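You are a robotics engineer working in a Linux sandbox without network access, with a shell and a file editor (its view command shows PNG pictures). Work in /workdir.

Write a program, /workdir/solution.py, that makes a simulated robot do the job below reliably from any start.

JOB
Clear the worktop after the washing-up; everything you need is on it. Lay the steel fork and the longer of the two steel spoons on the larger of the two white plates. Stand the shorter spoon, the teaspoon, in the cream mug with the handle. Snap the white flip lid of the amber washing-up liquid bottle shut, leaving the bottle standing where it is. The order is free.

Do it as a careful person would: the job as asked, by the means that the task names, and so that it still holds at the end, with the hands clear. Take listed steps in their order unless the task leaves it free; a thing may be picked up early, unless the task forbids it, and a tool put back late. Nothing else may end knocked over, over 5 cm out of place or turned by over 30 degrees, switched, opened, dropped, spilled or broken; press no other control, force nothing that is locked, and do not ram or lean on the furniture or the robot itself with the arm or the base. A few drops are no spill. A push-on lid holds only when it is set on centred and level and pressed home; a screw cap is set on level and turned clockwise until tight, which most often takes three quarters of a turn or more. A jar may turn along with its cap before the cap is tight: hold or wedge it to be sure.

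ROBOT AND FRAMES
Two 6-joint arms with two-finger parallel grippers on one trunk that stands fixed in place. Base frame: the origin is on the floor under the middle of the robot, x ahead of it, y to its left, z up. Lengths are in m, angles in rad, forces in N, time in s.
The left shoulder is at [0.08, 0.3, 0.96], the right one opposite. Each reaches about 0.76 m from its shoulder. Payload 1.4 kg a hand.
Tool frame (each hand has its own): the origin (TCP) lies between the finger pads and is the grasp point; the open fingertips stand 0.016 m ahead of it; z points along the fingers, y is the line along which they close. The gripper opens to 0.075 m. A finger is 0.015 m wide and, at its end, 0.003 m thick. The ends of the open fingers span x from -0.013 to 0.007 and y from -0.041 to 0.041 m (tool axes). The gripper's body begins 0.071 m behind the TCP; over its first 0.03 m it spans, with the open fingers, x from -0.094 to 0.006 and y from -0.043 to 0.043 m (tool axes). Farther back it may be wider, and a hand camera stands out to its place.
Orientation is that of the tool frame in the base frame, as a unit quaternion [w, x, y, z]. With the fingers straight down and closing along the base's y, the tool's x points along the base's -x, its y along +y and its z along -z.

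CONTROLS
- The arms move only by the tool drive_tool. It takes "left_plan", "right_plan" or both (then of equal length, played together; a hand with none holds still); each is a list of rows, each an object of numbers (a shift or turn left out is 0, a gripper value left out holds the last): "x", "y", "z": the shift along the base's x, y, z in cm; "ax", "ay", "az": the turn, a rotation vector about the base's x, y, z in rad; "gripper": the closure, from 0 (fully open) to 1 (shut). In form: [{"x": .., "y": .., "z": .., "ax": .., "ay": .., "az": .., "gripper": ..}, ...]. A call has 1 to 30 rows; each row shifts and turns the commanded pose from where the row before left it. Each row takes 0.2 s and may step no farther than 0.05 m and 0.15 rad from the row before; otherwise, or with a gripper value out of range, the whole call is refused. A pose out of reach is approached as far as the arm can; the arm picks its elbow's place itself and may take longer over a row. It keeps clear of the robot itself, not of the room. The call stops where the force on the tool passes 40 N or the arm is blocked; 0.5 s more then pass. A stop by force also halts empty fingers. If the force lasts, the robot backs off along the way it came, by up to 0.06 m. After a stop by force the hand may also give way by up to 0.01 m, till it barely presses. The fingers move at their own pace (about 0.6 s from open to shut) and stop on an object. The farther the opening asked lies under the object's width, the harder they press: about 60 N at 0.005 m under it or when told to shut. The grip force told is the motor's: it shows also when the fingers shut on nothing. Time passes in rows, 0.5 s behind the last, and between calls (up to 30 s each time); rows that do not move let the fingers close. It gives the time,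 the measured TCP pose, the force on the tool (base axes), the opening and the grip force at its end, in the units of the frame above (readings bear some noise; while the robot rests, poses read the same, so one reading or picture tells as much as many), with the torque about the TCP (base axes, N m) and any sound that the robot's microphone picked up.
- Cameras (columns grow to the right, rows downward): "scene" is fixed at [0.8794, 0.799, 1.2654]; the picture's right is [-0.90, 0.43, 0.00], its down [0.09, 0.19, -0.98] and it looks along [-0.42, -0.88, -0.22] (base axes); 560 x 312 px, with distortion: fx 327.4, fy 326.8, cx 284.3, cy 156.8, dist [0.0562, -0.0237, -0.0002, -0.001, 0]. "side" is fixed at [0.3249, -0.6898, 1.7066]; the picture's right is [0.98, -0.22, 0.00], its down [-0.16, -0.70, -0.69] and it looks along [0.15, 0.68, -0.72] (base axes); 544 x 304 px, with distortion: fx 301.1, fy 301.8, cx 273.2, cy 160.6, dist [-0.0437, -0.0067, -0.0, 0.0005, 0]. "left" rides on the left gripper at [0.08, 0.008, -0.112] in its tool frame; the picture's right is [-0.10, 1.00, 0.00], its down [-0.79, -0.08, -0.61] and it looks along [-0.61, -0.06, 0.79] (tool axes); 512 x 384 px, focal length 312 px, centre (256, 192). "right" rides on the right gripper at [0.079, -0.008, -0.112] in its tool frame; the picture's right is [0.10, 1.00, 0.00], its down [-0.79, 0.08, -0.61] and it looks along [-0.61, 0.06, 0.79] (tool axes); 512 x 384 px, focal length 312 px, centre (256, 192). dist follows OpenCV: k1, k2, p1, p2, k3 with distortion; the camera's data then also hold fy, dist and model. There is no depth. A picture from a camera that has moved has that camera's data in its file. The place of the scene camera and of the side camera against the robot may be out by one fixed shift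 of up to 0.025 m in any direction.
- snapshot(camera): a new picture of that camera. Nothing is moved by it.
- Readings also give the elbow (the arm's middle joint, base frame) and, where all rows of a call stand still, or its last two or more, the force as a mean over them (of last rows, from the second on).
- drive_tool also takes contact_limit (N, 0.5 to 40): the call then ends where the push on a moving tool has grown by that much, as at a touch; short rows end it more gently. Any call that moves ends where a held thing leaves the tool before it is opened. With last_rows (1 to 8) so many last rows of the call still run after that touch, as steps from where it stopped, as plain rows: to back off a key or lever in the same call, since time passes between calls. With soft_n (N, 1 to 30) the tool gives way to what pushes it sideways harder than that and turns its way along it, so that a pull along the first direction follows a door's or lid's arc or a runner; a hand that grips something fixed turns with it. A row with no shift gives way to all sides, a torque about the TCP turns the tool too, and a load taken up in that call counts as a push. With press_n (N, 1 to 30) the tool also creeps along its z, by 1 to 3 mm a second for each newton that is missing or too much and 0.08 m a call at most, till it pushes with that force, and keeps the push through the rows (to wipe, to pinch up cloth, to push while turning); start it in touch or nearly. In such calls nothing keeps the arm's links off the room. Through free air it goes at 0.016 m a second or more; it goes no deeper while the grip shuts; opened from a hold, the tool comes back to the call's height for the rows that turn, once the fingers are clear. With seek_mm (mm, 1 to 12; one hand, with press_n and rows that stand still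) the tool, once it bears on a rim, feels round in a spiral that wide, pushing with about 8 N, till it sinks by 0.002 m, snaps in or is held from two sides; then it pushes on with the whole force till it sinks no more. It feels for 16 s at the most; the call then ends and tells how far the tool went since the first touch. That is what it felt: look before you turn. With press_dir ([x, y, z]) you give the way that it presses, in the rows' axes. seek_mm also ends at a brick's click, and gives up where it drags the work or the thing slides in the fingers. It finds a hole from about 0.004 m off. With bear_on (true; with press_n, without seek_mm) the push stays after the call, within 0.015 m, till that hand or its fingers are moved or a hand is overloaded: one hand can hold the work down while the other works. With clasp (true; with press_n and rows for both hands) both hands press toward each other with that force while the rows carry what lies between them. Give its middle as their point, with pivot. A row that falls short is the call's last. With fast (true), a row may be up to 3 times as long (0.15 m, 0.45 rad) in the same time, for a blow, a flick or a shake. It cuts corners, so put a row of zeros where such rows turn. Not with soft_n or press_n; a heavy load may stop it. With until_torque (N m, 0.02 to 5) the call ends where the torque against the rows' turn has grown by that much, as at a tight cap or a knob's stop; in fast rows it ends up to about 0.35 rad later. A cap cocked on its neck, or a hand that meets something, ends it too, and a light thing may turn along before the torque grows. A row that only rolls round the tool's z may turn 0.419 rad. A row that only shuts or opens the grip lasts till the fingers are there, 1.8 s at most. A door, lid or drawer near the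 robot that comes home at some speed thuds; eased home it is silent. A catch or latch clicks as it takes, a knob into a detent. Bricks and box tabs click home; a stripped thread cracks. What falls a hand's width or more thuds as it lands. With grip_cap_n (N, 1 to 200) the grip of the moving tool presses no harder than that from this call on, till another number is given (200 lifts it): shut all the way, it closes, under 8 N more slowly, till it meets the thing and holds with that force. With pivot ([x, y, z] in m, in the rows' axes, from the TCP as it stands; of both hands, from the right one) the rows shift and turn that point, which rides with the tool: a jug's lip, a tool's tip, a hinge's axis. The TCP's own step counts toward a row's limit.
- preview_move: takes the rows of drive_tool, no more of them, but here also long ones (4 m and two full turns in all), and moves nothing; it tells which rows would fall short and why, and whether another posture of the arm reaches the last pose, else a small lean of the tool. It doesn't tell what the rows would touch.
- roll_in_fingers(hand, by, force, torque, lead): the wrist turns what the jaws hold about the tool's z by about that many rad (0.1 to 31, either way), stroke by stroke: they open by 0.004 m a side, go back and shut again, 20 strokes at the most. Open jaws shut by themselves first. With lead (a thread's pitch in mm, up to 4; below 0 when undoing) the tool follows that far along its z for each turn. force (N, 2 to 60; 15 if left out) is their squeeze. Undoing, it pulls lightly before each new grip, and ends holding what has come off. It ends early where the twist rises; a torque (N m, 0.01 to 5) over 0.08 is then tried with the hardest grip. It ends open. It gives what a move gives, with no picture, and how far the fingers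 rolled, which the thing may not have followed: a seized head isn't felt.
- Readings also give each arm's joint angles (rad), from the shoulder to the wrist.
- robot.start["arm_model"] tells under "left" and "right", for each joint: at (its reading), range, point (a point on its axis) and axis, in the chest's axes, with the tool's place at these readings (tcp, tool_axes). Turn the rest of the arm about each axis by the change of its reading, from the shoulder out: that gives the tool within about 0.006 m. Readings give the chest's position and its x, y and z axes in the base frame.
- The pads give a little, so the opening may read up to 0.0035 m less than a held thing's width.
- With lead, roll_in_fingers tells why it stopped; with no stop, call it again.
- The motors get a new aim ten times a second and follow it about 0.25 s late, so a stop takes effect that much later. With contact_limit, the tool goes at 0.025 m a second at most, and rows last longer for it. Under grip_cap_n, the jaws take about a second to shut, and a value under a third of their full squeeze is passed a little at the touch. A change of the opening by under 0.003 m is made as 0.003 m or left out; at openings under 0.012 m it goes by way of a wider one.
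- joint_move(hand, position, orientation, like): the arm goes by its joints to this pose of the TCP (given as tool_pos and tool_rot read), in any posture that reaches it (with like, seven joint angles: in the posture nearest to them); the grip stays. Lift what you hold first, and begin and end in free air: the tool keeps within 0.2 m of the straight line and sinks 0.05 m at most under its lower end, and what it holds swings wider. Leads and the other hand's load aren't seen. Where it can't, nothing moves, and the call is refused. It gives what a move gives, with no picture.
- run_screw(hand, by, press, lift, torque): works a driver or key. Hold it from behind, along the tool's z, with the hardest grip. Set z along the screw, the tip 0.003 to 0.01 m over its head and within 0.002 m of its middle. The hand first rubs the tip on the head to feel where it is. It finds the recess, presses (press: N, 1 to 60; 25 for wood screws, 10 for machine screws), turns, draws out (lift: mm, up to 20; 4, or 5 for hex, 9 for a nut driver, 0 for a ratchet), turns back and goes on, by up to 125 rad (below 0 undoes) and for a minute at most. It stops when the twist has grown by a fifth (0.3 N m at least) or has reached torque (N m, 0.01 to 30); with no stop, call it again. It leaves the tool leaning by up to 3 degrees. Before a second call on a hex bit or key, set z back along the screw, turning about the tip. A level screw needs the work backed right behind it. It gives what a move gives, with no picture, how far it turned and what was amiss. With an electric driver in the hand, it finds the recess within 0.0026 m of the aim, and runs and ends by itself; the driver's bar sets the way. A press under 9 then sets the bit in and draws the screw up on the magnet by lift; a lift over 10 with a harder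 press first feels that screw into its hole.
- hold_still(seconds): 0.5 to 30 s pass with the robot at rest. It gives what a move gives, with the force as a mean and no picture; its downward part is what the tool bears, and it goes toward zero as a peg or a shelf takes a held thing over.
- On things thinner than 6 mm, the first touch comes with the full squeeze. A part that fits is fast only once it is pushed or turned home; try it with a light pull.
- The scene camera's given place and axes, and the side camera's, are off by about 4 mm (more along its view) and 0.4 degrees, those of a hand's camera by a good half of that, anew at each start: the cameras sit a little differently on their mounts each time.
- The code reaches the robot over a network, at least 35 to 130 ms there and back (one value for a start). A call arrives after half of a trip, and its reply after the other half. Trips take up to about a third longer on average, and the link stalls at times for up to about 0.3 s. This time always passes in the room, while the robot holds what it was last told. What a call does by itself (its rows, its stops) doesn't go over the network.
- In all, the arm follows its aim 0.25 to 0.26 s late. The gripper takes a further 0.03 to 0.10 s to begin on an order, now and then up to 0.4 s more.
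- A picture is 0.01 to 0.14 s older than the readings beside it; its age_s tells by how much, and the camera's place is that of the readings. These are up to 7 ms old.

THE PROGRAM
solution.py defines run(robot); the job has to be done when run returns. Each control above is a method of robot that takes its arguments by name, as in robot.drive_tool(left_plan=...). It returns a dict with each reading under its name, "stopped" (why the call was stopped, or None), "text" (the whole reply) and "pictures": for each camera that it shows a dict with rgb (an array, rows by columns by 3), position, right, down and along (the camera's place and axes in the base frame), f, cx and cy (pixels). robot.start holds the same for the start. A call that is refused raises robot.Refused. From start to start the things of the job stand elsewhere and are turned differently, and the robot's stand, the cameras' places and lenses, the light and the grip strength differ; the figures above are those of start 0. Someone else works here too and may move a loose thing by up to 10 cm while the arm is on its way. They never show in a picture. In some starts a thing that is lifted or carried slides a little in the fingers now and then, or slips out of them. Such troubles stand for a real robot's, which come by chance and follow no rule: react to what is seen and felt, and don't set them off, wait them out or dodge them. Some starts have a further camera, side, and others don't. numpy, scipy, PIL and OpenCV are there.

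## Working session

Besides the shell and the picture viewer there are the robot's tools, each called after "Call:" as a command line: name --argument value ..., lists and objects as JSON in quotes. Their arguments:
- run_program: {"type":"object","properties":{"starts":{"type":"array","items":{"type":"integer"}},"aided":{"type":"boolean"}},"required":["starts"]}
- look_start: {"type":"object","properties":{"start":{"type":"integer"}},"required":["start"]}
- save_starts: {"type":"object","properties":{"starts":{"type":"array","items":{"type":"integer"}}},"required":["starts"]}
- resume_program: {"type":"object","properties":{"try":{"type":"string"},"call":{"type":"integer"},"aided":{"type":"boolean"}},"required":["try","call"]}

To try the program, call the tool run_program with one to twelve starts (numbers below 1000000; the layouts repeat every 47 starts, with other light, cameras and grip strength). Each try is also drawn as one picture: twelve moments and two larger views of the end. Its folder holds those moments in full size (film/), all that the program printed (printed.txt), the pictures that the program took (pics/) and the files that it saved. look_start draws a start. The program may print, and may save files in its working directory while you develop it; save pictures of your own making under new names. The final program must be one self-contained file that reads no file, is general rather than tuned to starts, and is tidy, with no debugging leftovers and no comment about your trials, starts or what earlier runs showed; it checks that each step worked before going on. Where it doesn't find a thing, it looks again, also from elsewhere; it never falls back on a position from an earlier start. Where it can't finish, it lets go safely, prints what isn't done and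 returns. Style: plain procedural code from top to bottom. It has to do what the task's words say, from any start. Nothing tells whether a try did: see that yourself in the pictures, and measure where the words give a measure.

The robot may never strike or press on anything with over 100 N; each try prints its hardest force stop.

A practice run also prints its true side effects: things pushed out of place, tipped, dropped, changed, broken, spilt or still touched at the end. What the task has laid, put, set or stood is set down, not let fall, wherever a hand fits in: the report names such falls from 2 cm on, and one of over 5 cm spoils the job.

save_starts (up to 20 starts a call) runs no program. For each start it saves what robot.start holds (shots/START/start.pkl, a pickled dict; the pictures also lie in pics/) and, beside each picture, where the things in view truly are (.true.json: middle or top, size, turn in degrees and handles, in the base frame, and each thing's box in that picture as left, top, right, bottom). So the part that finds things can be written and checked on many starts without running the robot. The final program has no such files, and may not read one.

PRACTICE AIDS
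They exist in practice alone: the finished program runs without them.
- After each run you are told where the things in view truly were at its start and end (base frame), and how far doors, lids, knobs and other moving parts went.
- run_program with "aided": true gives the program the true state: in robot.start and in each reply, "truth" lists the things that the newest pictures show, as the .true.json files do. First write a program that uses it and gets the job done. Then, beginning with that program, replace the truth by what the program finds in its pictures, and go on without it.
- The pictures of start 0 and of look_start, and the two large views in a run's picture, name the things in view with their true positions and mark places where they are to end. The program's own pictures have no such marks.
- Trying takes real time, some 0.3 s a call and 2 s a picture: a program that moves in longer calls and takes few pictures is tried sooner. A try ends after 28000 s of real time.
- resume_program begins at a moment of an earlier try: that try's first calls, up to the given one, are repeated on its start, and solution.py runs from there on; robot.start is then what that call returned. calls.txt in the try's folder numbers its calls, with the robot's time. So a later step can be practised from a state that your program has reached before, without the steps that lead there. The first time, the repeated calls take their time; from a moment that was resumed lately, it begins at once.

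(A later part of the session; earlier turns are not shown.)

```bash
cd /workdir && sed -n 300,660p solution.py
```

```text
FREE_ROWS = 290
FINGER_CORNERS = np.array([[0.007, -0.001, 0.018], [0.007, 0.004, 0.018], [-0.013, 0.0, 0.018],
                           [0.01, 0.022, -0.045], [0.01, 0.024, -0.07], [0.01, -0.001, -0.07],
                           [-0.09, -0.001, -0.04]])


def project(view, points):
    seen = (points - view["place"].astype(points.dtype)) @ view["axes"].astype(points.dtype)
    return view["centre"] + view["f"] * seen[..., :2] / np.maximum(seen[..., 2:], 1e-3)


def rays(view, pixels):
    flat = (np.asarray(pixels, float) - view["centre"]) / view["f"]
    return np.concatenate([flat, np.ones_like(flat[..., :1])], -1) @ view["axes"].T


def onto_level(view, pixels, height):
    ways = rays(view, pixels)
    return view["place"] + ways * (height - view["place"][2]) / ways[..., 2:]


def sample(image, pixels):
    """Bilinear values of an image at any array of pixels, zero outside it."""
    flat = np.asarray(pixels, np.float32).reshape(-1, 2)
    padded = np.concatenate([flat, np.zeros((-len(flat) % 1024, 2), np.float32)])
    values = cv2.remap(image, padded.reshape(-1, 1024, 2), None, cv2.INTER_LINEAR)
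    return values.reshape(len(padded), -1)[:len(flat)].reshape(pixels.shape[:-1] + image.shape[2:])


def map_points(height, cell):
    """A level grid of points over the worktop."""
    x, y = (np.float32(corner + cell * np.arange(round(size / cell))) for corner, size in zip(MAP_CORNER, MAP_SIZE))
    return np.dstack(np.broadcast_arrays(x[:, None], y, np.float32(height)))


def brightness(view):
    return np.log(cv2.cvtColor(view["rgb"], cv2.COLOR_RGB2GRAY).astype(np.float32) + 10)


def free_of_fingers(arm, view, width):
    """Mask of the pixels that the hand's own fingers leave free."""
    mask = np.full(view["rgb"].shape[:2], 255, np.uint8)
    mounted = dict(view, place=arm["camera"], axes=arm["camera_axes"])
    for side in (-1, 1):
        corners = project(mounted, (FINGER_CORNERS + [0, width / 2, 0]) * [1, side, 1])
        cv2.fillConvexPoly(mask, cv2.convexHull(corners.astype(np.int32)), 0)
    mask[-1] = 0
    return cv2.erode(mask, np.ones((11, 11), np.uint8))


def speckle(view):
    """The worktop's fine texture as seen from above, in millimetre cells; zero where unseen."""
    points = map_points(TOP, 0.001)
    pixels = project(view, points)
    shade = sample(brightness(view), pixels)
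    coarseness = ((points - view["place"]) ** 2).sum(-1) / (view["place"][2] - TOP) / view["f"]
    bare = (sample(view["free"], pixels) == 255) & (coarseness < 0.003)
    if bare.any():
        bare &= cv2.GaussianBlur(shade, (0, 0), 2) < np.percentile(shade[bare], 20) + 0.55
    bare = cv2.erode(bare.astype(np.uint8), np.ones((15, 15), np.uint8))
    grain = cv2.GaussianBlur(shade, (0, 0), 0.8) - cv2.GaussianBlur(shade, (0, 0), 3)
    view["speckle"] = (np.clip(800 * grain, -120, 120) * bare).astype(np.int8)
    view["patches"] = cv2.blur(255 * bare, (2 * PATCH, 2 * PATCH))[::25, ::25] > 180


def match_speckle(new, old, reach):
    """Pixels of two views that show the same spots of the worktop."""
    cells, wide = [], PATCH + reach
    for i, j in 25 * np.argwhere(new["patches"] & old["patches"]):
        area = old["speckle"][max(i - wide, 0):i + wide + 1, max(j - wide, 0):j + wide + 1]
        if area.shape != (2 * wide + 1,) * 2:
            continue
        area = area.astype(np.float32)
        patch = new["speckle"][i - PATCH:i + PATCH + 1, j - PATCH:j + PATCH + 1].astype(np.float32)
        fit = cv2.matchTemplate(area, patch, cv2.TM_CCORR)
        fit /= np.linalg.norm(patch) * np.linalg.norm(area[reach:-reach, reach:-reach]) + 1
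        u, v = np.unravel_index(fit.argmax(), fit.shape)
        if not (0 < u < 2 * reach and 0 < v < 2 * reach):
            continue
        peak, before, after = fit[u, v], fit[[u - 1, u], [v, v - 1]], fit[[u + 1, u], [v, v + 1]]
        fit[max(u - 4, 0):u + 5, max(v - 4, 0):v + 5] = 0
        if peak > max(0.3, 1.5 * fit.max()):
            fine = 0.5 * (before - after) / (before + after - 2 * peak - 1e-9)
            cells.append([[i, j], [i + u - reach + fine[0], j + v - reach + fine[1]]])
    spots = np.insert(MAP_CORNER + 0.001 * np.reshape(cells, (-1, 2, 2)), 2, TOP, axis=2)
    return project(new, spots[:, 0]), project(old["mapped"], spots[:, 1])


def place_camera(job, view):
    arm = job["arms"][view["hand"]]
    axes = turn(view["error"][3:]) @ view["read"][1]
    view["tool"] = view["read"][0] + view["error"][:3]
    view["place"], view["axes"] = view["tool"] + axes @ arm["camera"], axes @ arm["camera_axes"]


def tie_equations(first, second, pixels, others):
    """Misfit of matched pixels, in standard deviations, and its slope by both views' errors."""
    spots = onto_level(first, pixels, TOP)
    ways, seen = spots - first["place"], (spots - second["place"]) @ second["axes"]
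    lens = np.dstack([np.tile(np.eye(2), (len(seen), 1, 1)), -seen[:, :2] / seen[:, 2:]])
    lens = second["f"] / seen[:, 2, None, None] * lens @ second["axes"].T
    along = lens @ (np.eye(3) - (ways / ways[:, 2:])[:, :, None] * UP)
    slope = np.dstack([along, -along @ cross_matrix(spots - first["tool"]),
                       -lens, lens @ cross_matrix(spots - second["tool"])])
    noise = 0.35 * np.hypot(1, norm(ways) / norm(seen))[:, None]
    return (project(second, spots) - others) / noise, slope / noise[:, :, None]


def error_prior(job):
    """Inverse covariance of the errors of all views."""
    views = job["views"]
    modes, joints = (np.array([view[key] for view in views]) for key in ("modes", "joints"))
    same_arm = np.array([[a["hand"] == b["hand"] for b in views] for a in views])
    shared = np.einsum("aik,bjk->abij", modes, modes)
    shared += local_error(joints, joints)[..., None] * np.eye(6)
    cover = (shared * same_arm[..., None, None]).transpose(0, 2, 1, 3).reshape(6 * len(views), -1)
    return np.linalg.inv(cover + np.diag(np.tile(np.repeat([0.0005, 0.002], 3) ** 2, len(views))))


def adjust(job):
    """Fit the errors of all views to their ties, and each arm's faults to those errors."""
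    views, prior = job["views"], error_prior(job)
    errors = np.concatenate([view["error"] for view in views])
    for tolerance in (30, 10, 4, 2):
        normal, pull = prior.copy(), prior @ errors
        for a, b, pixels, others in job["ties"]:
            misfit, slope = tie_equations(views[a], views[b], pixels, others)
            weighted = (slope / (1 + (norm(misfit) / tolerance) ** 2)[:, None, None]).reshape(-1, 12)
            both = np.r_[6 * a:6 * a + 6, 6 * b:6 * b + 6]
            normal[np.ix_(both, both)] += weighted.T @ slope.reshape(-1, 12)
            pull[both] += weighted.T @ misfit.ravel()
        errors = errors - np.linalg.solve(normal, pull)
        for view, error in zip(views, errors.reshape(-1, 6)):
            view["error"] = error
            place_camera(job, view)
    weights = (prior @ errors).reshape(-1, 6)
    for hand, arm in job["arms"].items():
        own = [k for k, view in enumerate(views) if view["hand"] == hand]
        if own:
            arm["postures"], arm["weights"] = np.array([views[k]["joints"] for k in own]), weights[own]
            arm["faults"] = sum(weights[k] @ views[k]["modes"] for k in own)


def tones(view):
    return np.log(cv2.GaussianBlur(view["rgb"].astype(np.float32), (0, 0), 1) + 10)


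def worktop_tone(job, view):
    """The worktop's colour as a view's camera has seen it so far."""
    bare, known = map_points(TOP, 0.025)[view["patches"]], job["arms"][view["hand"]].setdefault("tones", [])
    if len(bare):
        known.append(np.median(sample(tones(view), project(view, bare)), axis=0))
    return np.median(known or [[4.5] * 3], axis=0)


def colour_map(view, colour):
    """The mask of one of the colours that things are known by, judged against the worktop's colour,
    or a tint in which a step of 255 sets a thing off from its background."""
    if colour not in view["derived"]:
        red, light, blue = np.moveaxis(tones(view) - view["tone"], -1, 0)
        red, yellow = red - light, light - blue
        masks = {"bare": (light < 0.3) & (np.abs(red) < 0.08) & (np.abs(yellow) < 0.12),
                 "white": light > 0.55,
                 "mottled": ndimage.morphological_gradient(light, 5) > 0.2,
                 "cream": (light > -0.2) & (np.abs(red - 0.03) < 0.08) & (np.abs(yellow - 0.26) < 0.14),
                 "amber": (red > 0.11) & (yellow > 0.35),
                 "teal": (red < -0.2) & (np.abs(yellow) < 0.2)}
        view["derived"].update({name: np.uint8(mask) * view["free"] for name, mask in masks.items()},
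                               lighter=np.int16(255 * light / 0.35), yellower=np.int16(255 * yellow / 0.12))
    return view["derived"][colour]


def look(job, hand):
    """Take a picture with a hand's camera and work out from where it was truly taken."""
    picture, arm = job["robot"].snapshot(camera=hand)["pictures"][hand], job["arms"][hand]
    axes = picture_axes(picture) @ arm["camera_axes"].T
    read = (picture["position"] - axes @ arm["camera"], axes)
    joints, rgb = inverse(arm, *read)[0], np.array(picture["rgb"][:FREE_ROWS], np.uint8)
    view = {"hand": hand, "rgb": rgb, "read": read, "joints": joints, "f": float(picture["f"]),
            "centre": np.float32([picture["cx"] - 0.5, picture["cy"] - 0.5]),
            "modes": error_modes(arm, joints), "error": pose_error(job, hand, joints)}
    for each in [*job["views"], view]:
        each["derived"] = {}
    view["free"] = free_of_fingers(arm, view, job["now"][hand + "_width"])
    place_camera(job, view)
    speckle(view)
    views, tied = job["views"], 0
    overlaps = [(view["patches"] & old["patches"]).sum() for old in views]
    for k in np.argsort(overlaps)[::-1][:8]:
        pixels, others = match_speckle(view, views[k], 28)
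        if len(pixels) >= 4 and tied < 4:
            job["ties"].append((len(views), k, pixels, others))
            tied += 1
    views.append(view)
    adjust(job)
    speckle(view)
    view["tone"] = worktop_tone(job, view)
    view["mapped"] = {key: view[key] for key in ("place", "axes", "centre", "f")}
    return view


def map_worktop(job, views):
    """Note the wide stretches that look like worktop or whose speckle has tied two views, and the
    foremost of such ties, which lie along the front edge."""
    spots = [[9.0, 9.0, TOP]]
    for a, b, pixels, others in job["ties"]:
        sound = norm(tie_equations(job["views"][a], job["views"][b], pixels, others)[0]) < 3
        spots.extend(onto_level(job["views"][a], pixels[sound], TOP))
    points = map_points(TOP, 0.005)
    bare = (KDTree(spots).query(points)[0] < 0.02) | (colour_share(views, "bare", points) > 0.4)
    bare = ndimage.binary_closing(ndimage.binary_opening(bare, iterations=2), iterations=5)
    stretches = ndimage.label(bare)[0]
    job["worktop"] = np.float32(bare & (np.bincount(stretches.ravel())[stretches] > 1500))
    job["front"] = np.percentile(np.array(spots)[:, 0], 1)


def on_worktop(job, points, margin):
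    """Tell whether each point is over the worktop and by a margin behind its front edge."""
    cells = (points[..., :2] - MAP_CORNER) / 0.005
    return (sample(job["worktop"], cells[..., ::-1]) > 0.5) & (points[..., 0] > job["front"] + margin)


# ---------------------------------------------------------------- finding plate, mug and bottles

ROLL_AXIS = 0.009
PLATE_RADIUS, PLATE_RIM = 0.135, 0.024
MUG_RADIUS, MUG_RIM, MUG_FLOOR = 0.04, 0.096, 0.007
BOTTLE_SECTIONS = [(0.015, 0.038, 0.026), (0.115, 0.038, 0.026), (0.128, 0.038, 0.026),
                   (0.14, 0.037, 0.025), (0.156, 0.032, 0.022), (0.172, 0.021, 0.016)]
# Colour and tint of each thing and points of its silhouette: angle from the side that faces the camera
# in degrees, height, and the long and the short radius there.
SILHOUETTES = {
    "plate": ("white", "lighter", [(a, PLATE_RIM, PLATE_RADIUS, PLATE_RADIUS) for a in range(0, 360, 10)]),
    "mug": ("cream", "yellower", [(a, MUG_RIM, MUG_RADIUS, MUG_RADIUS) for a in range(90, 271, 20)]
            + [(a, z, MUG_RADIUS, MUG_RADIUS) for a in (-80, 80) for z in (0.015, 0.04, 0.06, 0.085)]
            + [(a, 0.003, 0.038, 0.038) for a in range(-60, 61, 20)]),
    "bottle": ("amber", "yellower", [(a, *section) for a in (-90, 90) for section in BOTTLE_SECTIONS]
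               + [(a, 0.004, 0.037, 0.025) for a in (-40, 0, 40)])}
MUG_HANDLE = np.array([[0.058, 0, 0.03], [0.07, 0, 0.045], [0.072, 0, 0.06], [0.06, 0, 0.078]])
SPRAY_LABEL = np.array([[0.055 * np.sin(a), -0.029 * np.cos(a), z] for a in np.linspace(-1, 1, 7)
                        for z in (0.012, 0.022, 0.055, 0.094)])


def in_batches(score, settings):
    """The scores of many parameter sets, worked out a few hundred at a time."""
    return np.concatenate([score(some) for some in np.array_split(settings, len(settings) // 500 + 1)])


def climb(score, starts, steps, rounds):
    """Improve each of several parameter sets by trying steps in one or two parameters at a time."""
    moves = np.stack(combinations(*[[0, -1, 1] if step else [0] for step in steps]), -1)
    moves = moves[np.abs(moves).sum(-1) <= 2] * steps
    for _ in range(rounds):
        tried = starts[:, None] + moves
        scores = in_batches(score, tried.reshape(-1, len(steps))).reshape(len(starts), -1)
        starts = tried[np.arange(len(starts)), scores.argmax(-1)]
        if not scores.argmax(-1).any():
            break
    return starts, scores.max(-1)


def laid_at(points, poses):
    """Points of a thing at poses of x, y, heading, lift, slope and roll, in the base frame."""
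    x, y, facing, lift, slope, roll = (np.float32(column).reshape(column.shape + (1,) * (points.ndim - 1))
                                       for column in np.moveaxis(poses, -1, 0))
    along, across, height = np.moveaxis(np.float32(points - ROLL_AXIS * UP), -1, 0)
    across, height = across * np.cos(roll) - height * np.sin(roll), across * np.sin(roll) + height * np.cos(roll)
    cos, sin = np.cos(facing), np.sin(facing)
    return np.stack([x + along * cos - across * sin, y + along * sin + across * cos,
                     TOP + ROLL_AXIS + lift + height + slope * along], -1)


def flat_poses(places, facings):
    return np.column_stack([places[:, :2], facings, np.zeros((len(places), 3))])


def colour_share(views, colour, points):
    """How often each point is seen in a colour, near views counting most; 0 where none sees it."""
    total, weight = 0, 1.0
    for view in views:
        pixels, nearness = project(view, points), norm(points - np.float32(view["place"])) ** -2
        total += nearness * sample(colour_map(view, colour), pixels)
        weight += nearness * sample(view["free"], pixels)
    return total / weight


def silhouette_scores(views, name, poses, band, by_tint=False):
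    """How much of a thing's silhouette has its colour or tint inside and not outside, at each pose."""
    colour = SILHOUETTES[name][1 if by_tint else 0]
    angle, height, long, short = np.transpose(SILHOUETTES[name][2])
    middles, total, weight = laid_at(height[:, None] * UP, poses), 0, 1.0
    for view in views:
        sight = view["place"] - middles[:, :1]
        from_below = (TOP + height > view["place"][2]) & (angle > 90)
        out = heading(sight) + np.radians(np.where(from_below, 180 - angle, angle))
        radius = np.hypot(long * np.cos(out - poses[:, 2:3]), short * np.sin(out - poses[:, 2:3]))
        inner, outer = (project(view, middles + (radius + step)[..., None] * level(out))
                        for step in (-band, band))
        seen = (sample(view["free"], inner) & sample(view["free"], outer) == 255) / norm(sight) ** 2
        inside, outside = sample(colour_map(view, colour), np.stack([inner, outer])) / 255
        total += seen * np.clip(inside - outside, -1, 1)
        weight += seen
    return (total / weight).mean(-1)


def poses_near(near, reach, facings):
    """Poses on a centimetre grid within reach of a place."""
    spots = map_points(TOP, 0.01).reshape(-1, 3)[:, :2]
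    spots = spots[norm(spots - near[:2]) < reach]
    pick, facing = combinations(np.arange(len(spots)), facings)
    return flat_poses(spots[pick], facing)


def refine_solid(views, name, poses, by_tint=False):
    """The best poses near the given ones, and their scores."""
    for band in (0.006, 0.003, 0.002):
        steps = band / 3 * np.array([1, 1, 100 * (name == "bottle"), 0, 0, 0])
        poses, scores = climb(lambda tried: silhouette_scores(views, name, tried, band, by_tint), poses, steps, 8)
    return poses, scores


def find_solid(views, name, near, reach):
    """The pose within reach of a place at which a thing's silhouette fits best, and its score."""
    poses = poses_near(near, reach, np.radians([0, 60, 120] if name == "bottle" else [0]))
    best = np.argsort(-in_batches(lambda some: silhouette_scores(views, name, some, 0.01), poses))[:8]
    poses, scores = refine_solid(views, name, poses[best])
    return poses[scores.argmax()], scores.max()


def find_mug_handle(views, mug):
    """The places round the mug that its handle may take up, as far as the views tell."""
    poses = mug + np.linspace(0, 2 * np.pi, 48, endpoint=False)[:, None] * [0, 0, 1, 0, 0, 0]
    handles = laid_at(MUG_HANDLE, poses)
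    shares = colour_share(views, "cream", handles).mean(-1)
    return handles[shares >= 0.8 * shares.max(), -1]


def find_spray(views):
    """Pose of the spray bottle, known by its teal label, and its score."""
    def scores_at(tried):
        return colour_share(views, "teal", laid_at(SPRAY_LABEL, tried)).mean(-1)
    poses = poses_near(np.zeros(2), 2.0, np.radians([-135, -90, -45]))
    best = in_batches(scores_at, poses).argmax()
    poses, scores = climb(scores_at, poses[[best]], [0.003, 0.003, 0.1, 0, 0, 0], 8)
    return poses[0], scores[0]


# ---------------------------------------------------------------- finding the cutlery

# Place along the piece, half width and height over the worktop, in millimetres, handle first.
SPOON_PROFILE = np.array([
    [-94.5, 3.5, 3], [-88, 6.3, 2.5], [-68, 6, 2], [-40, 5.4, 6], [-15, 4, 10.7], [12, 3, 15],
    [29, 3.7, 15.7], [34, 6, 14.5], [39, 12.5, 13], [47, 17.4, 11.4], [61, 20, 10.8],
    [75, 17.6, 11.3], [87, 12, 12.4], [94.5, 3.5, 13]])
FORK_PROFILE = np.array([
    [-97, 3.5, 3], [-92, 5.8, 2.7], [-72, 5.7, 2.4], [-45, 5, 5.8], [-16, 4, 9], [7, 3, 11.3],
    [16, 3.9, 11.2], [24, 7.5, 10], [35, 11.5, 7.3], [48, 12.5, 3], [60, 12.5, 1.8],
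    [70, 12.3, 4.5], [84, 11.8, 12.8], [97, 11.3, 20.5]])
PROFILES = {"fork": FORK_PROFILE * 0.001, "spoon": SPOON_PROFILE * 0.001,
            "teaspoon": SPOON_PROFILE * 0.00074}
# Share of the way from a piece's middle to its tip at which it balances.
```

```bash
cd /workdir && sed -n 660,1020p solution.py
```

```text
# Share of the way from a piece's middle to its tip at which it balances.
BALANCE = 0.33
# How each piece can be rolled at rest: face up, face down, or the fork on either edge.
ROLLS = {"fork": [0, np.pi, -1.73, 1.73], "spoon": [0, np.pi], "teaspoon": [0, np.pi]}


def edges_at(view, pixels, blur):
    """Strength times doubled direction of a picture's edges at some pixels, and whether these are free."""
    if blur not in view["derived"]:
        rows, columns = np.gradient(cv2.GaussianBlur(brightness(view), (0, 0), 0.7))
        free = np.float32(view["free"] == 255)
        grain = cv2.medianBlur(cv2.convertScaleAbs(np.hypot(rows, columns), alpha=4000), 31) / 4000
        scale = free / (columns**2 + rows**2 + np.float32(np.clip(0.006 + 2.5 * grain, 0, 0.05)) ** 2)
        field = np.dstack([(rows**2 - columns**2) * scale, -2 * rows * columns * scale, free])
        view["derived"][blur] = np.int16(10000 * cv2.GaussianBlur(field, (0, 0), blur))
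    return np.float32(sample(view["derived"][blur], pixels)) / 10000


def edge_support(views, strokes, blur):
    """How well the pictures show an edge along each stroke, from -1 to 1; 0 where none sees it."""
    total, weight = 0, 0.05
    for view in views:
        ends = project(view, strokes)
        x, y = np.moveaxis(ends[..., 1, :] - ends[..., 0, :], -1, 0)
        field = edges_at(view, 0.5 * (ends[..., 0, :] + ends[..., 1, :]), blur)
        total += (x * x - y * y) * field[..., 0] + 2 * x * y * field[..., 1]
        weight += (x * x + y * y) * field[..., 2]
    return total / weight


def outline(profile):
    """Short strokes along both sides of a piece of cutlery, those of the handle first."""
    along = np.r_[np.linspace(profile[0, 0], profile[6, 0], 15)[:-1],
                  np.interp(np.linspace(6, 13, 15), np.arange(14), profile[:, 0])]
    side = np.column_stack([np.interp(along, profile[:, 0], column) for column in profile.T])
    sides = np.stack([side, side * [1, -1, 1]], 1)
    return np.stack([sides[:-1], sides[1:]], 2).reshape(-1, 2, 3)


def ground(job, points):
    """How high the plate stands over the worktop under each point."""
    if "plate" not in job["things"]:
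        return np.zeros(points.shape[:-1])
    out = norm(points[..., :2] - job["things"]["plate"]["pose"][:2])
    return np.interp(out, [0.07, 0.092, PLATE_RADIUS], [0.006, 0.0185, PLATE_RIM], right=0)


def borne(job, points):
    """Tell whether each point is over the worktop or the plate."""
    return on_worktop(job, points, -0.05) | (ground(job, points) > 0)


def resting(job, name, poses):
    """The poses with the lift and slope at which a piece rests there on the worktop or the plate.
    An end that reaches no farther than the plate's rim lies under it, unless the given pose is lifted."""
    profile, slopes, rolls = PROFILES[name], np.float32(np.arange(-20, 21) * 0.015), np.array(ROLLS[name])
    given, poses = poses[:, 3], poses * [1, 1, 1, 0, 0, 1]
    side = rolls[np.abs(poses[:, 5:] - rolls).argmin(-1)]
    rocking = np.where(side == 0, 0.32, 0.1)
    poses[:, 5] = np.clip(poses[:, 5], side - rocking, side + rocking)
    underside = np.maximum(profile[:, 2] - 0.6 * profile[:, 1], 0)
    hull = laid_at(np.stack([profile, profile * [1, -1, 1], profile * [1, 0, 0] + underside[:, None] * UP]), poses)
    heights, depths = ground(job, hull), TOP - hull[..., 2]
    low = (given < depths.max((1, 2)) + 0.002) & (ground(job, poses) == 0)
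    heights[low & ((heights == 0) | (heights > 0.0185)).all((1, 2))] = 0
    needs = np.float32(heights + depths).max(1)
    lifts = (needs[:, None] - slopes[:, None] * np.float32(profile[:, 0])).max(-1)
    lowest = np.argmin(lifts + slopes * BALANCE * profile[-1, 0], axis=-1)
    poses[:, 3], poses[:, 4] = lifts[np.arange(len(poses)), lowest], slopes[lowest]
    return poses


def both_halves(values):
    """A mean of each row of values in which its weaker half counts most."""
    halves = values.reshape(len(values), 2, -1).mean(-1)
    return 0.5 * (halves.min(-1) + halves.mean(-1))


def piece_scores(job, views, name, poses, blur):
    """How well both the handle and the head of a piece show at each pose."""
    return both_halves(edge_support(views, laid_at(outline(PROFILES[name]), resting(job, name, poses)), blur))


def surround(name, margin):
    """Points all round a piece of cutlery."""
    side = PROFILES[name] + [0, margin, 0]
    side[[0, -1]] += [[-margin, -margin, 0], [margin, -margin, 0]]
    return np.vstack([side, side * [1, -1, 1]])


def openness(job, views, points):
    """How surely each point lies over the plate's well or the bare worktop."""
    heights = ground(job, points)
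    return np.maximum(colour_share(views, "bare", points), (heights > 0) & (heights < 0.02))


def apartness(job, views, name, poses):
    """How far a piece at each pose is set off from its ground and from other things: 1 if it lies free.
    It counts less along the plate's rim, and more where its head glitters on the blank plate."""
    spines = laid_at(PROFILES[name] * [1, 0, 1], poses)
    flat = np.column_stack([poses[:, :5], np.pi * np.round(poses[:, 5] / np.pi)])
    around = both_halves(openness(job, views, laid_at(surround(name, 0.008), flat)))
    apart = np.clip((around - colour_share(views, "bare", spines).mean(-1)) / 0.4, 0, 1)
    lines = np.linspace(spines[:, 0, :2], spines[:, -1, :2], 20, axis=1)
    apart *= borne(job, lines).mean(-1) > 0.3
    heights = ground(job, lines)
    across_well = (heights < 0.0065).mean(-1) > 0.47
    glitter = np.minimum(4 * colour_share(views, "mottled", spines[:, 5:]).mean(-1), 1 + 0.5 * across_well)
    apart *= np.select([(heights > 0.02).mean(-1) > 0.4, heights.all(-1)], [0.6, glitter], 1)
    for other in PROFILES.keys() & job["things"].keys() - {name}:
        taken = np.linspace(*laid_at(PROFILES[other][[0, -1]] * [1, 0, 1], job["things"][other]["pose"]), 60)
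        away = KDTree(taken[:, :2]).query(lines)[0]
        apart *= ((away < 0.009).mean(-1) < 0.35) * (1 - 0.7 * np.exp(-(away / 0.026) ** 2).mean(-1))
    return apart


def handle_spots(job, views, near, reach):
    """Places and headings, seen from above, where edges on the ground run one way for a stretch."""
    points = map_points(TOP + 0.006, 0.003)
    points[..., 2] += ground(job, points)
    total, weight = 0, 1.0
    for view in views:
        pixels = project(view, points)
        field = edges_at(view, pixels, 1.5)
        edge = field[..., 0] + 1j * field[..., 1]
        ahead = onto_level(view, pixels + level(np.angle(edge) / 2)[..., :2], points[..., 2:])
        nearness = norm(points - view["place"]) ** -2
        total += nearness * np.abs(edge) * np.exp(2j * heading(ahead - points))
        weight += nearness * field[..., 2]
    fused = ndimage.gaussian_filter(total / weight, 1.5) * (norm(points[..., :2] - near[:2]) < reach)
    fused *= ndimage.uniform_filter(openness(job, views, points) * borne(job, points), 13)
    best = np.argsort(-np.abs(fused), axis=None)[:min(3000, (np.abs(fused) > 0.05).sum() + 1)]
    return points.reshape(-1, 3)[best], np.angle(fused).ravel()[best] / 2


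def refine_piece(job, views, name, poses, blurs=(3.0, 1.5, 0.6)):
    """The best poses near the given ones, and their scores."""
    for blur, step in zip(blurs, (0.003, 0.0015, 0.0007)):
        poses, scores = climb(lambda tried: piece_scores(job, views, name, tried, blur), poses,
                              step * np.array([1, 1, 14, 0, 0, 40]), 6)
    return resting(job, name, poses), scores


def distinct_best(poses, scores, count, spacing):
    """The best of the poses that differ from each other."""
    poses, kept = poses[np.argsort(-scores)], []
    while len(poses) and len(kept) < count:
        kept.append(poses[0].copy())
        turned = np.abs(wrap(poses[:, [2, 5]] - poses[0, [2, 5]])).sum(-1)
        poses = poses[norm(poses[:, :2] - poses[0, :2]) + 0.07 * turned > spacing]
    return np.array(kept)


def running_on(views, name, poses):
    """How clearly edges go on beyond both ends of a piece at each pose, as those of a rim would."""
    beyond = PROFILES[name][-1, 0] + np.linspace([0.01, 0.02], [0.04, 0.05], 4)
    strokes = np.array([[[[end * x, y, 0.004] for x in pair] for pair in beyond for y in (-0.005, 0.005)]
                        for end in (-1, 1)])
    return np.maximum(edge_support(views, laid_at(strokes, poses), 1.5).mean(-1).min(-1) - 0.2, 0)


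def find_piece(job, views, name, near, reach):
    """The pose within reach of an expected one at which a piece's outline fits best, and its score.
    A piece is likelier at the very place, face up, and on the plate just as it was laid there."""
    spots, ways = handle_spots(job, views, near, reach)
    pick, flip, swing, roll = combinations(np.arange(len(spots)), [0, np.pi], [-0.11, 0, 0.11], ROLLS[name])
    facing = ways[pick] + flip + swing
    ahead = PROFILES[name][-1, 0] * np.array([0.4, 0.1, 0.6, -0.1])[pick % 4]
    poses = flat_poses(spots[pick] + ahead[:, None] * level(facing), facing)
    poses[:, 5] = roll
    scores = in_batches(lambda some: piece_scores(job, views, name, some, 2.0)
                        * (0.5 + apartness(job, views, name, some)), poses)
    poses = distinct_best(poses, scores * np.where(roll == 0, 1, 0.8), 240, 0.01)
    poses, scores = climb(lambda tried: piece_scores(job, views, name, tried, 1.0), poses,
                          [0.003, 0.003, 0.04, 0, 0, 0], 3)
    poses = distinct_best(poses, scores * (0.2 + apartness(job, views, name, poses)), 24, 0.015)
    propped = refine_piece(job, views, name, poses[:4] + [0, 0, 0, PLATE_RIM, 0, 0])[0]
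    poses, scores = refine_piece(job, views, name, np.vstack([poses, propped, near]), (1.0, 1.0, 0.6))
    scores = (scores - running_on(views, name, poses)) * apartness(job, views, name, poses)
    same_place = np.exp(-(norm(poses[:, :2] - near[:2]) / 0.05) ** 2)
    as_laid = np.exp(-(wrap(poses[:, 2] - near[2]) / 0.15) ** 2) * (ground(job, poses) > 0)
    scores += 0.1 * same_place * (1 + as_laid) - 0.1 * (np.abs(poses[:, 5]) > 1)
    return poses[scores.argmax()], scores.max()


def find_leaning_handle(views, mug):
    """The top of the spoon handle that best fits leaning on the mug's rim from inside, and its score."""
    middle = np.r_[mug[:2], TOP + MUG_RIM]
    lean, skew, out = combinations(np.radians(np.arange(0, 360, 1.5)), np.radians(np.arange(-45, 46, 15)),
                                   [-0.012, 0, 0.012, 0.024])
    rests = middle + 0.034 * level(lean)
    ways = rests - np.r_[mug[:2], TOP + MUG_FLOOR] + out[:, None] * level(lean + skew)
    spines = rests[:, None] + np.linspace(-0.05, 0.025, 13)[:, None] * (ways / norm(ways)[:, None])[:, None]
    widths = np.linspace(0.0023, 0.0045, 13)[:, None] * level(lean[:, None, None] + [[-np.pi / 2], [np.pi / 2]])
    sides = spines[:, None] + widths
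    strokes, total, count = np.stack([sides[:, :, :-1], sides[:, :, 1:]], -2), 0, 8
    for view in views:
        through = onto_level(view, project(view, strokes[..., 0, :]), middle[2])
        shown = (strokes[..., 0, 2] > middle[2]) | (norm(through - middle) < 0.035)
        total += (shown * edge_support([view], strokes, 0.6)).sum((1, 2))
        count += shown.sum((1, 2))
    return spines[np.argmax(total / count), -1], np.max(total / count)


# ---------------------------------------------------------------- keeping clear of things

# Balls that cover the hand: x, y and z in the tool's frame, and the radius.
FINGER_BALLS = np.array([[0.001, 0.001, 0.01, 0.005], [-0.003, 0.0, -0.002, 0.009],
                         [-0.01, 0.001, -0.02, 0.016], [-0.008, 0.008, -0.046, 0.02],
                         [-0.04, 0.004, -0.046, 0.02], [-0.074, 0.002, -0.048, 0.018]])
HAND_BALLS = np.array([[x, y, -0.078, 0.022] for x in (-0.012, -0.044, -0.076) for y in (-0.03, 0.03)]
                      + [[-0.044, 0, -0.125, 0.034], [-0.044, 0, -0.166, 0.04],
                         [0.085, 0, -0.118, 0.025], [0.04, 0, -0.115, 0.014]])
LINK_RADIUS = 0.044
# Upright posts and tubes that cover each thing: x and y in its own frame, height of the top,
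# outer and inner radius.
POSTS = {"plate": [[0, 0, PLATE_RIM, PLATE_RADIUS, 0.09]], "mug": [[0, 0, MUG_RIM, MUG_RADIUS, 0.034]],
         "bottle": [[0, 0, 0.17, 0.04, 0], [0, 0, 0.235, 0.022, 0]],
         "spray": [[-0.036, 0, 0.135, 0.022, 0], [-0.016, 0, 0.16, 0.028, 0], [0, 0, 0.175, 0.03, 0],
                   [0.016, 0, 0.16, 0.028, 0], [0.036, 0, 0.135, 0.022, 0], [-0.053, 0, 0.27, 0.015, 0],
                   [-0.028, 0, 0.27, 0.017, 0], [0, 0, 0.27, 0.023, 0], [0.029, 0, 0.262, 0.015, 0]],
         **{name: [[x, 0, z + 0.001, y, 0] for x, y, z in outline(profile)[::2, 1]]
            for name, profile in PROFILES.items()}}


def piece_frame(poses):
    """Frames of pieces at poses without roll."""
    x, y, facing, lift, slope = np.moveaxis(poses[..., :5], -1, 0)
    axes = turn(facing[..., None] * UP) @ turn(slope[..., None] * [0, -1.0, 0])
    return frame(np.stack([x, y, TOP + lift], -1), axes)


def pose_under(piece):
    """The flat pose under a piece's frame."""
    return np.r_[piece[:2, 3], heading(piece[:3, 0]), 0, 0, 0]


def post_gaps(job, points, skip):
    """Distance of each point from the nearest of all known things but some."""
    gaps = np.full(points.shape[:-1], 1.0)
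    for name, thing in job["things"].items():
        own = np.array(POSTS[name])
        near = norm(points[..., :2] - thing["pose"][:2]) < 0.25
        near &= (points[..., 2] < TOP + own[:, 2].max() + 0.12) & (name not in skip)
        handle = [[*place, 0.018, 0] for place in thing.get("handle", [])]
        posts = np.array([*np.column_stack([laid_at(own[:, :3], thing["pose"]), own[:, 3:]]), *handle])
        away = points[near][:, None] - posts[:, :3]
        out = norm(away[..., :2])
        aside = out - np.clip(out, posts[:, 4], posts[:, 3])
        gaps[near] = np.minimum(gaps[near], np.hypot(aside, np.maximum(away[..., 2], 0)).min(-1))
    return gaps


def clearance(job, hand, joints, width, skip=(), load=None):
    """Least gap that an arm leaves to the worktop and to things; its load, a piece's name and frame
    in the hand, needs half as much. To work on the skipped things, the fingertips may come down."""
    fingers = (FINGER_BALLS + [0, width / 2, 0, 0])[:, None] * [[1, 1, 1, 1], [1, -1, 1, 1]]
    balls = np.vstack([fingers.reshape(-1, 4), HAND_BALLS])
    tools, points = true_tool(job, hand, joints), forward(job["arms"][hand], joints)[2]
    links = np.concatenate([np.linspace(points[..., 2, :], points[..., 3, :], 5, axis=-2),
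                            points[..., 4:5, :]], -2)
    centres = np.concatenate([carried(tools, balls[:, :3]), links], -2)
    radii = np.r_[balls[:, 3], [LINK_RADIUS] * 6]
    gaps = [post_gaps(job, centres, skip) - radii, (centres[..., 2] - TOP - radii)[..., 6 * bool(skip):]]
    if load:
        profile = PROFILES[load[0]]
        spine = carried(tools @ load[1], profile * [1, 0, 1])
        gaps.append(2 * (np.minimum(post_gaps(job, spine, skip), spine[..., 2] - TOP) - 0.6 * profile[:, 1]))
    return np.concatenate(gaps, -1).min(-1)


def strain(job, hand, tools, *body):
    """How near each tool frame is to the arm's limits and to things; infinite where too near."""
    joints, slack = joints_for(job, hand, tools)
    costs, within = np.full(slack.shape, np.inf), slack > 0.04
    if within.any():
        gaps = in_batches(lambda some: clearance(job, hand, some, *body), joints[within])
        costs[within] = np.where(gaps > 0.004, 0.03 / slack[within] + 0.012 / (gaps + 1e-9), np.inf)
    return costs


def station(job, hand, swing, reach, height, tilt, twist=0.0):
    """Tool frames by swing away from the robot's middle, reach, height over the worktop, tilt and
    twist of the fingers, the angles in degrees."""
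    swing, reach, height, tilt, twist = np.broadcast_arrays(swing, reach, height, tilt, twist)
    ahead = SIDE[hand] * np.radians(swing)
    place = reach[..., None] * level(ahead) + (TOP + height[..., None]) * UP
    twisted = turn(-SIDE[hand] * np.radians(twist)[..., None] * UP)
    return frame(job["arms"][hand]["points"][0] * [1, 1, 0] + place,
                 tool_axes(ahead, np.radians(tilt)) @ twisted)


def fall_risk(job, points):
    """How bad a fall from each point would be: the worse, the higher it is and the farther from the
    middle of the free strip between the front edge and the sink."""
    drop = np.maximum(points[..., 2] - TOP, 0)
    inside = np.clip(0.14 - np.abs(points[..., 0] - job["front"] - 0.14), -0.03, 0.12)
    return 2.5 * drop + np.exp(-inside / (0.03 + 0.6 * drop))


def travel(job, hand, tool, load=None):
    """Go to a tool frame through free air, by a detour if need be; tell whether it got there.
    A load is carried low and well over the worktop."""
    first, last = job["arms"][hand]["aim"], joints_for(job, hand, tool)[0]
    swing, reach, height = combinations(np.arange(-55, 40, 15), [0.2, 0.3, 0.42], [0.12, 0.2, 0.28])
    detours = np.column_stack(combinations([0, -0.14, -0.07, 0.05, 0.1], [0, -0.08, 0.08],
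                                           [0, 0.015, 0.03, 0.06, 0.12]))
    vias, slack = joints_for(job, hand, np.concatenate([
        frame(detours) @ true_tool(job, hand, 0.5 * (first + last)),
        station(job, hand, swing, reach, height, 280 * height - 18)]))
    vias[:, 5] = 0.5 * (first[5] + last[5])
    vias = np.vstack([0.5 * (first + last), vias[slack > 0.04]])
    paths = np.concatenate([np.linspace(first, vias, 12, axis=1), np.linspace(vias, last, 12, axis=1)], 1)
    gaps = clearance(job, hand, paths, job["now"][hand + "_width"], (), load)
    costs = norm(np.diff(paths, axis=1)).sum(-1) + (np.maximum(0.035 - gaps, 0) ** 2).sum(-1) / 0.025**2
    if load:
        risks = fall_risk(job, parts(true_tool(job, hand, paths) @ load[1])[0])
        costs += (0.5 * risks + 300 * np.maximum(0.026 - gaps, 0)).sum(-1)
    costs[gaps.min(-1) < min(0.005, gaps[0, 0] - 0.002)] = np.inf
    return np.isfinite(costs.min()) and follow(job, hand, paths[costs.argmin()], 0.02 if load else 0.03)


def park(job, hand):
    """Take a hand out of the way, clear of the worktop."""
    rest = station(job, hand, 35, 0.2, 0.15, 20)
    if norm(parts(tool_now(job, hand) - rest)[0]) > 0.03:
        travel(job, hand, rest)


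def make_way(job, hand):
    park(job, "right" if hand == "left" else "left")


def look_at(job, hand, points, others=(), load=None, from_above=5):
    """Take a picture that shows the points well, from another place than the other views."""
    arm = job["arms"][hand]
    bearing = SIDE[hand] * np.degrees(heading(points.mean(0) - arm["points"][0]))
    swing, reach, height, tilt = combinations(
        np.clip(bearing + np.arange(-24, 25, 8), -50, 35), np.arange(0.2, 0.58, 0.06),
        np.arange(0.1, 0.33, 0.035), np.arange(0, 85, 8))
    tools = station(job, hand, swing, reach, height, tilt)
    mounted = dict(job["views"][0], place=arm["camera"], axes=arm["camera_axes"])
    width = job["now"][hand + "_width"]
    free = cv2.blur(free_of_fingers(arm, mounted, width), (31, 31), borderType=cv2.BORDER_CONSTANT)
    shown = sample(free, project(mounted, carried(np.linalg.inv(tools), points))).mean(-1) / 255
    eyes = carried(tools, arm["camera"][None])[:, 0]
    sight = eyes - points.mean(0)
    costs = 6 * (1 - shown) + 3 * np.maximum(norm(sight), 0.22) - from_above * sight[:, 2] / norm(sight)
    for view in others:
        costs += 1.5 * np.exp(-(norm(eyes - view["place"]) / 0.08) ** 2)
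    costs += strain(job, hand, tools, width, (), load)
    travel(job, hand, tools[costs.argmin()], load)
    return look(job, hand)


# ---------------------------------------------------------------- knowing where things are

# Stations from which each hand looks the worktop over.
SURVEY = np.array([(22, 0.22, 0.165, 16, 0), (-6, 0.22, 0.165, 16, 0), (-34, 0.25, 0.175, 18, 0),
                   (-36, 0.29, 0.22, 33, 25), (-10, 0.25, 0.22, 33, 0), (18, 0.26, 0.22, 33, -20)])
SURVEY_SHIFTS = np.array([(0, 0, 0, 0, 0), (12, 0.04, 0, 4, 0), (-10, 0.06, 0.01, 5, 0)])
```

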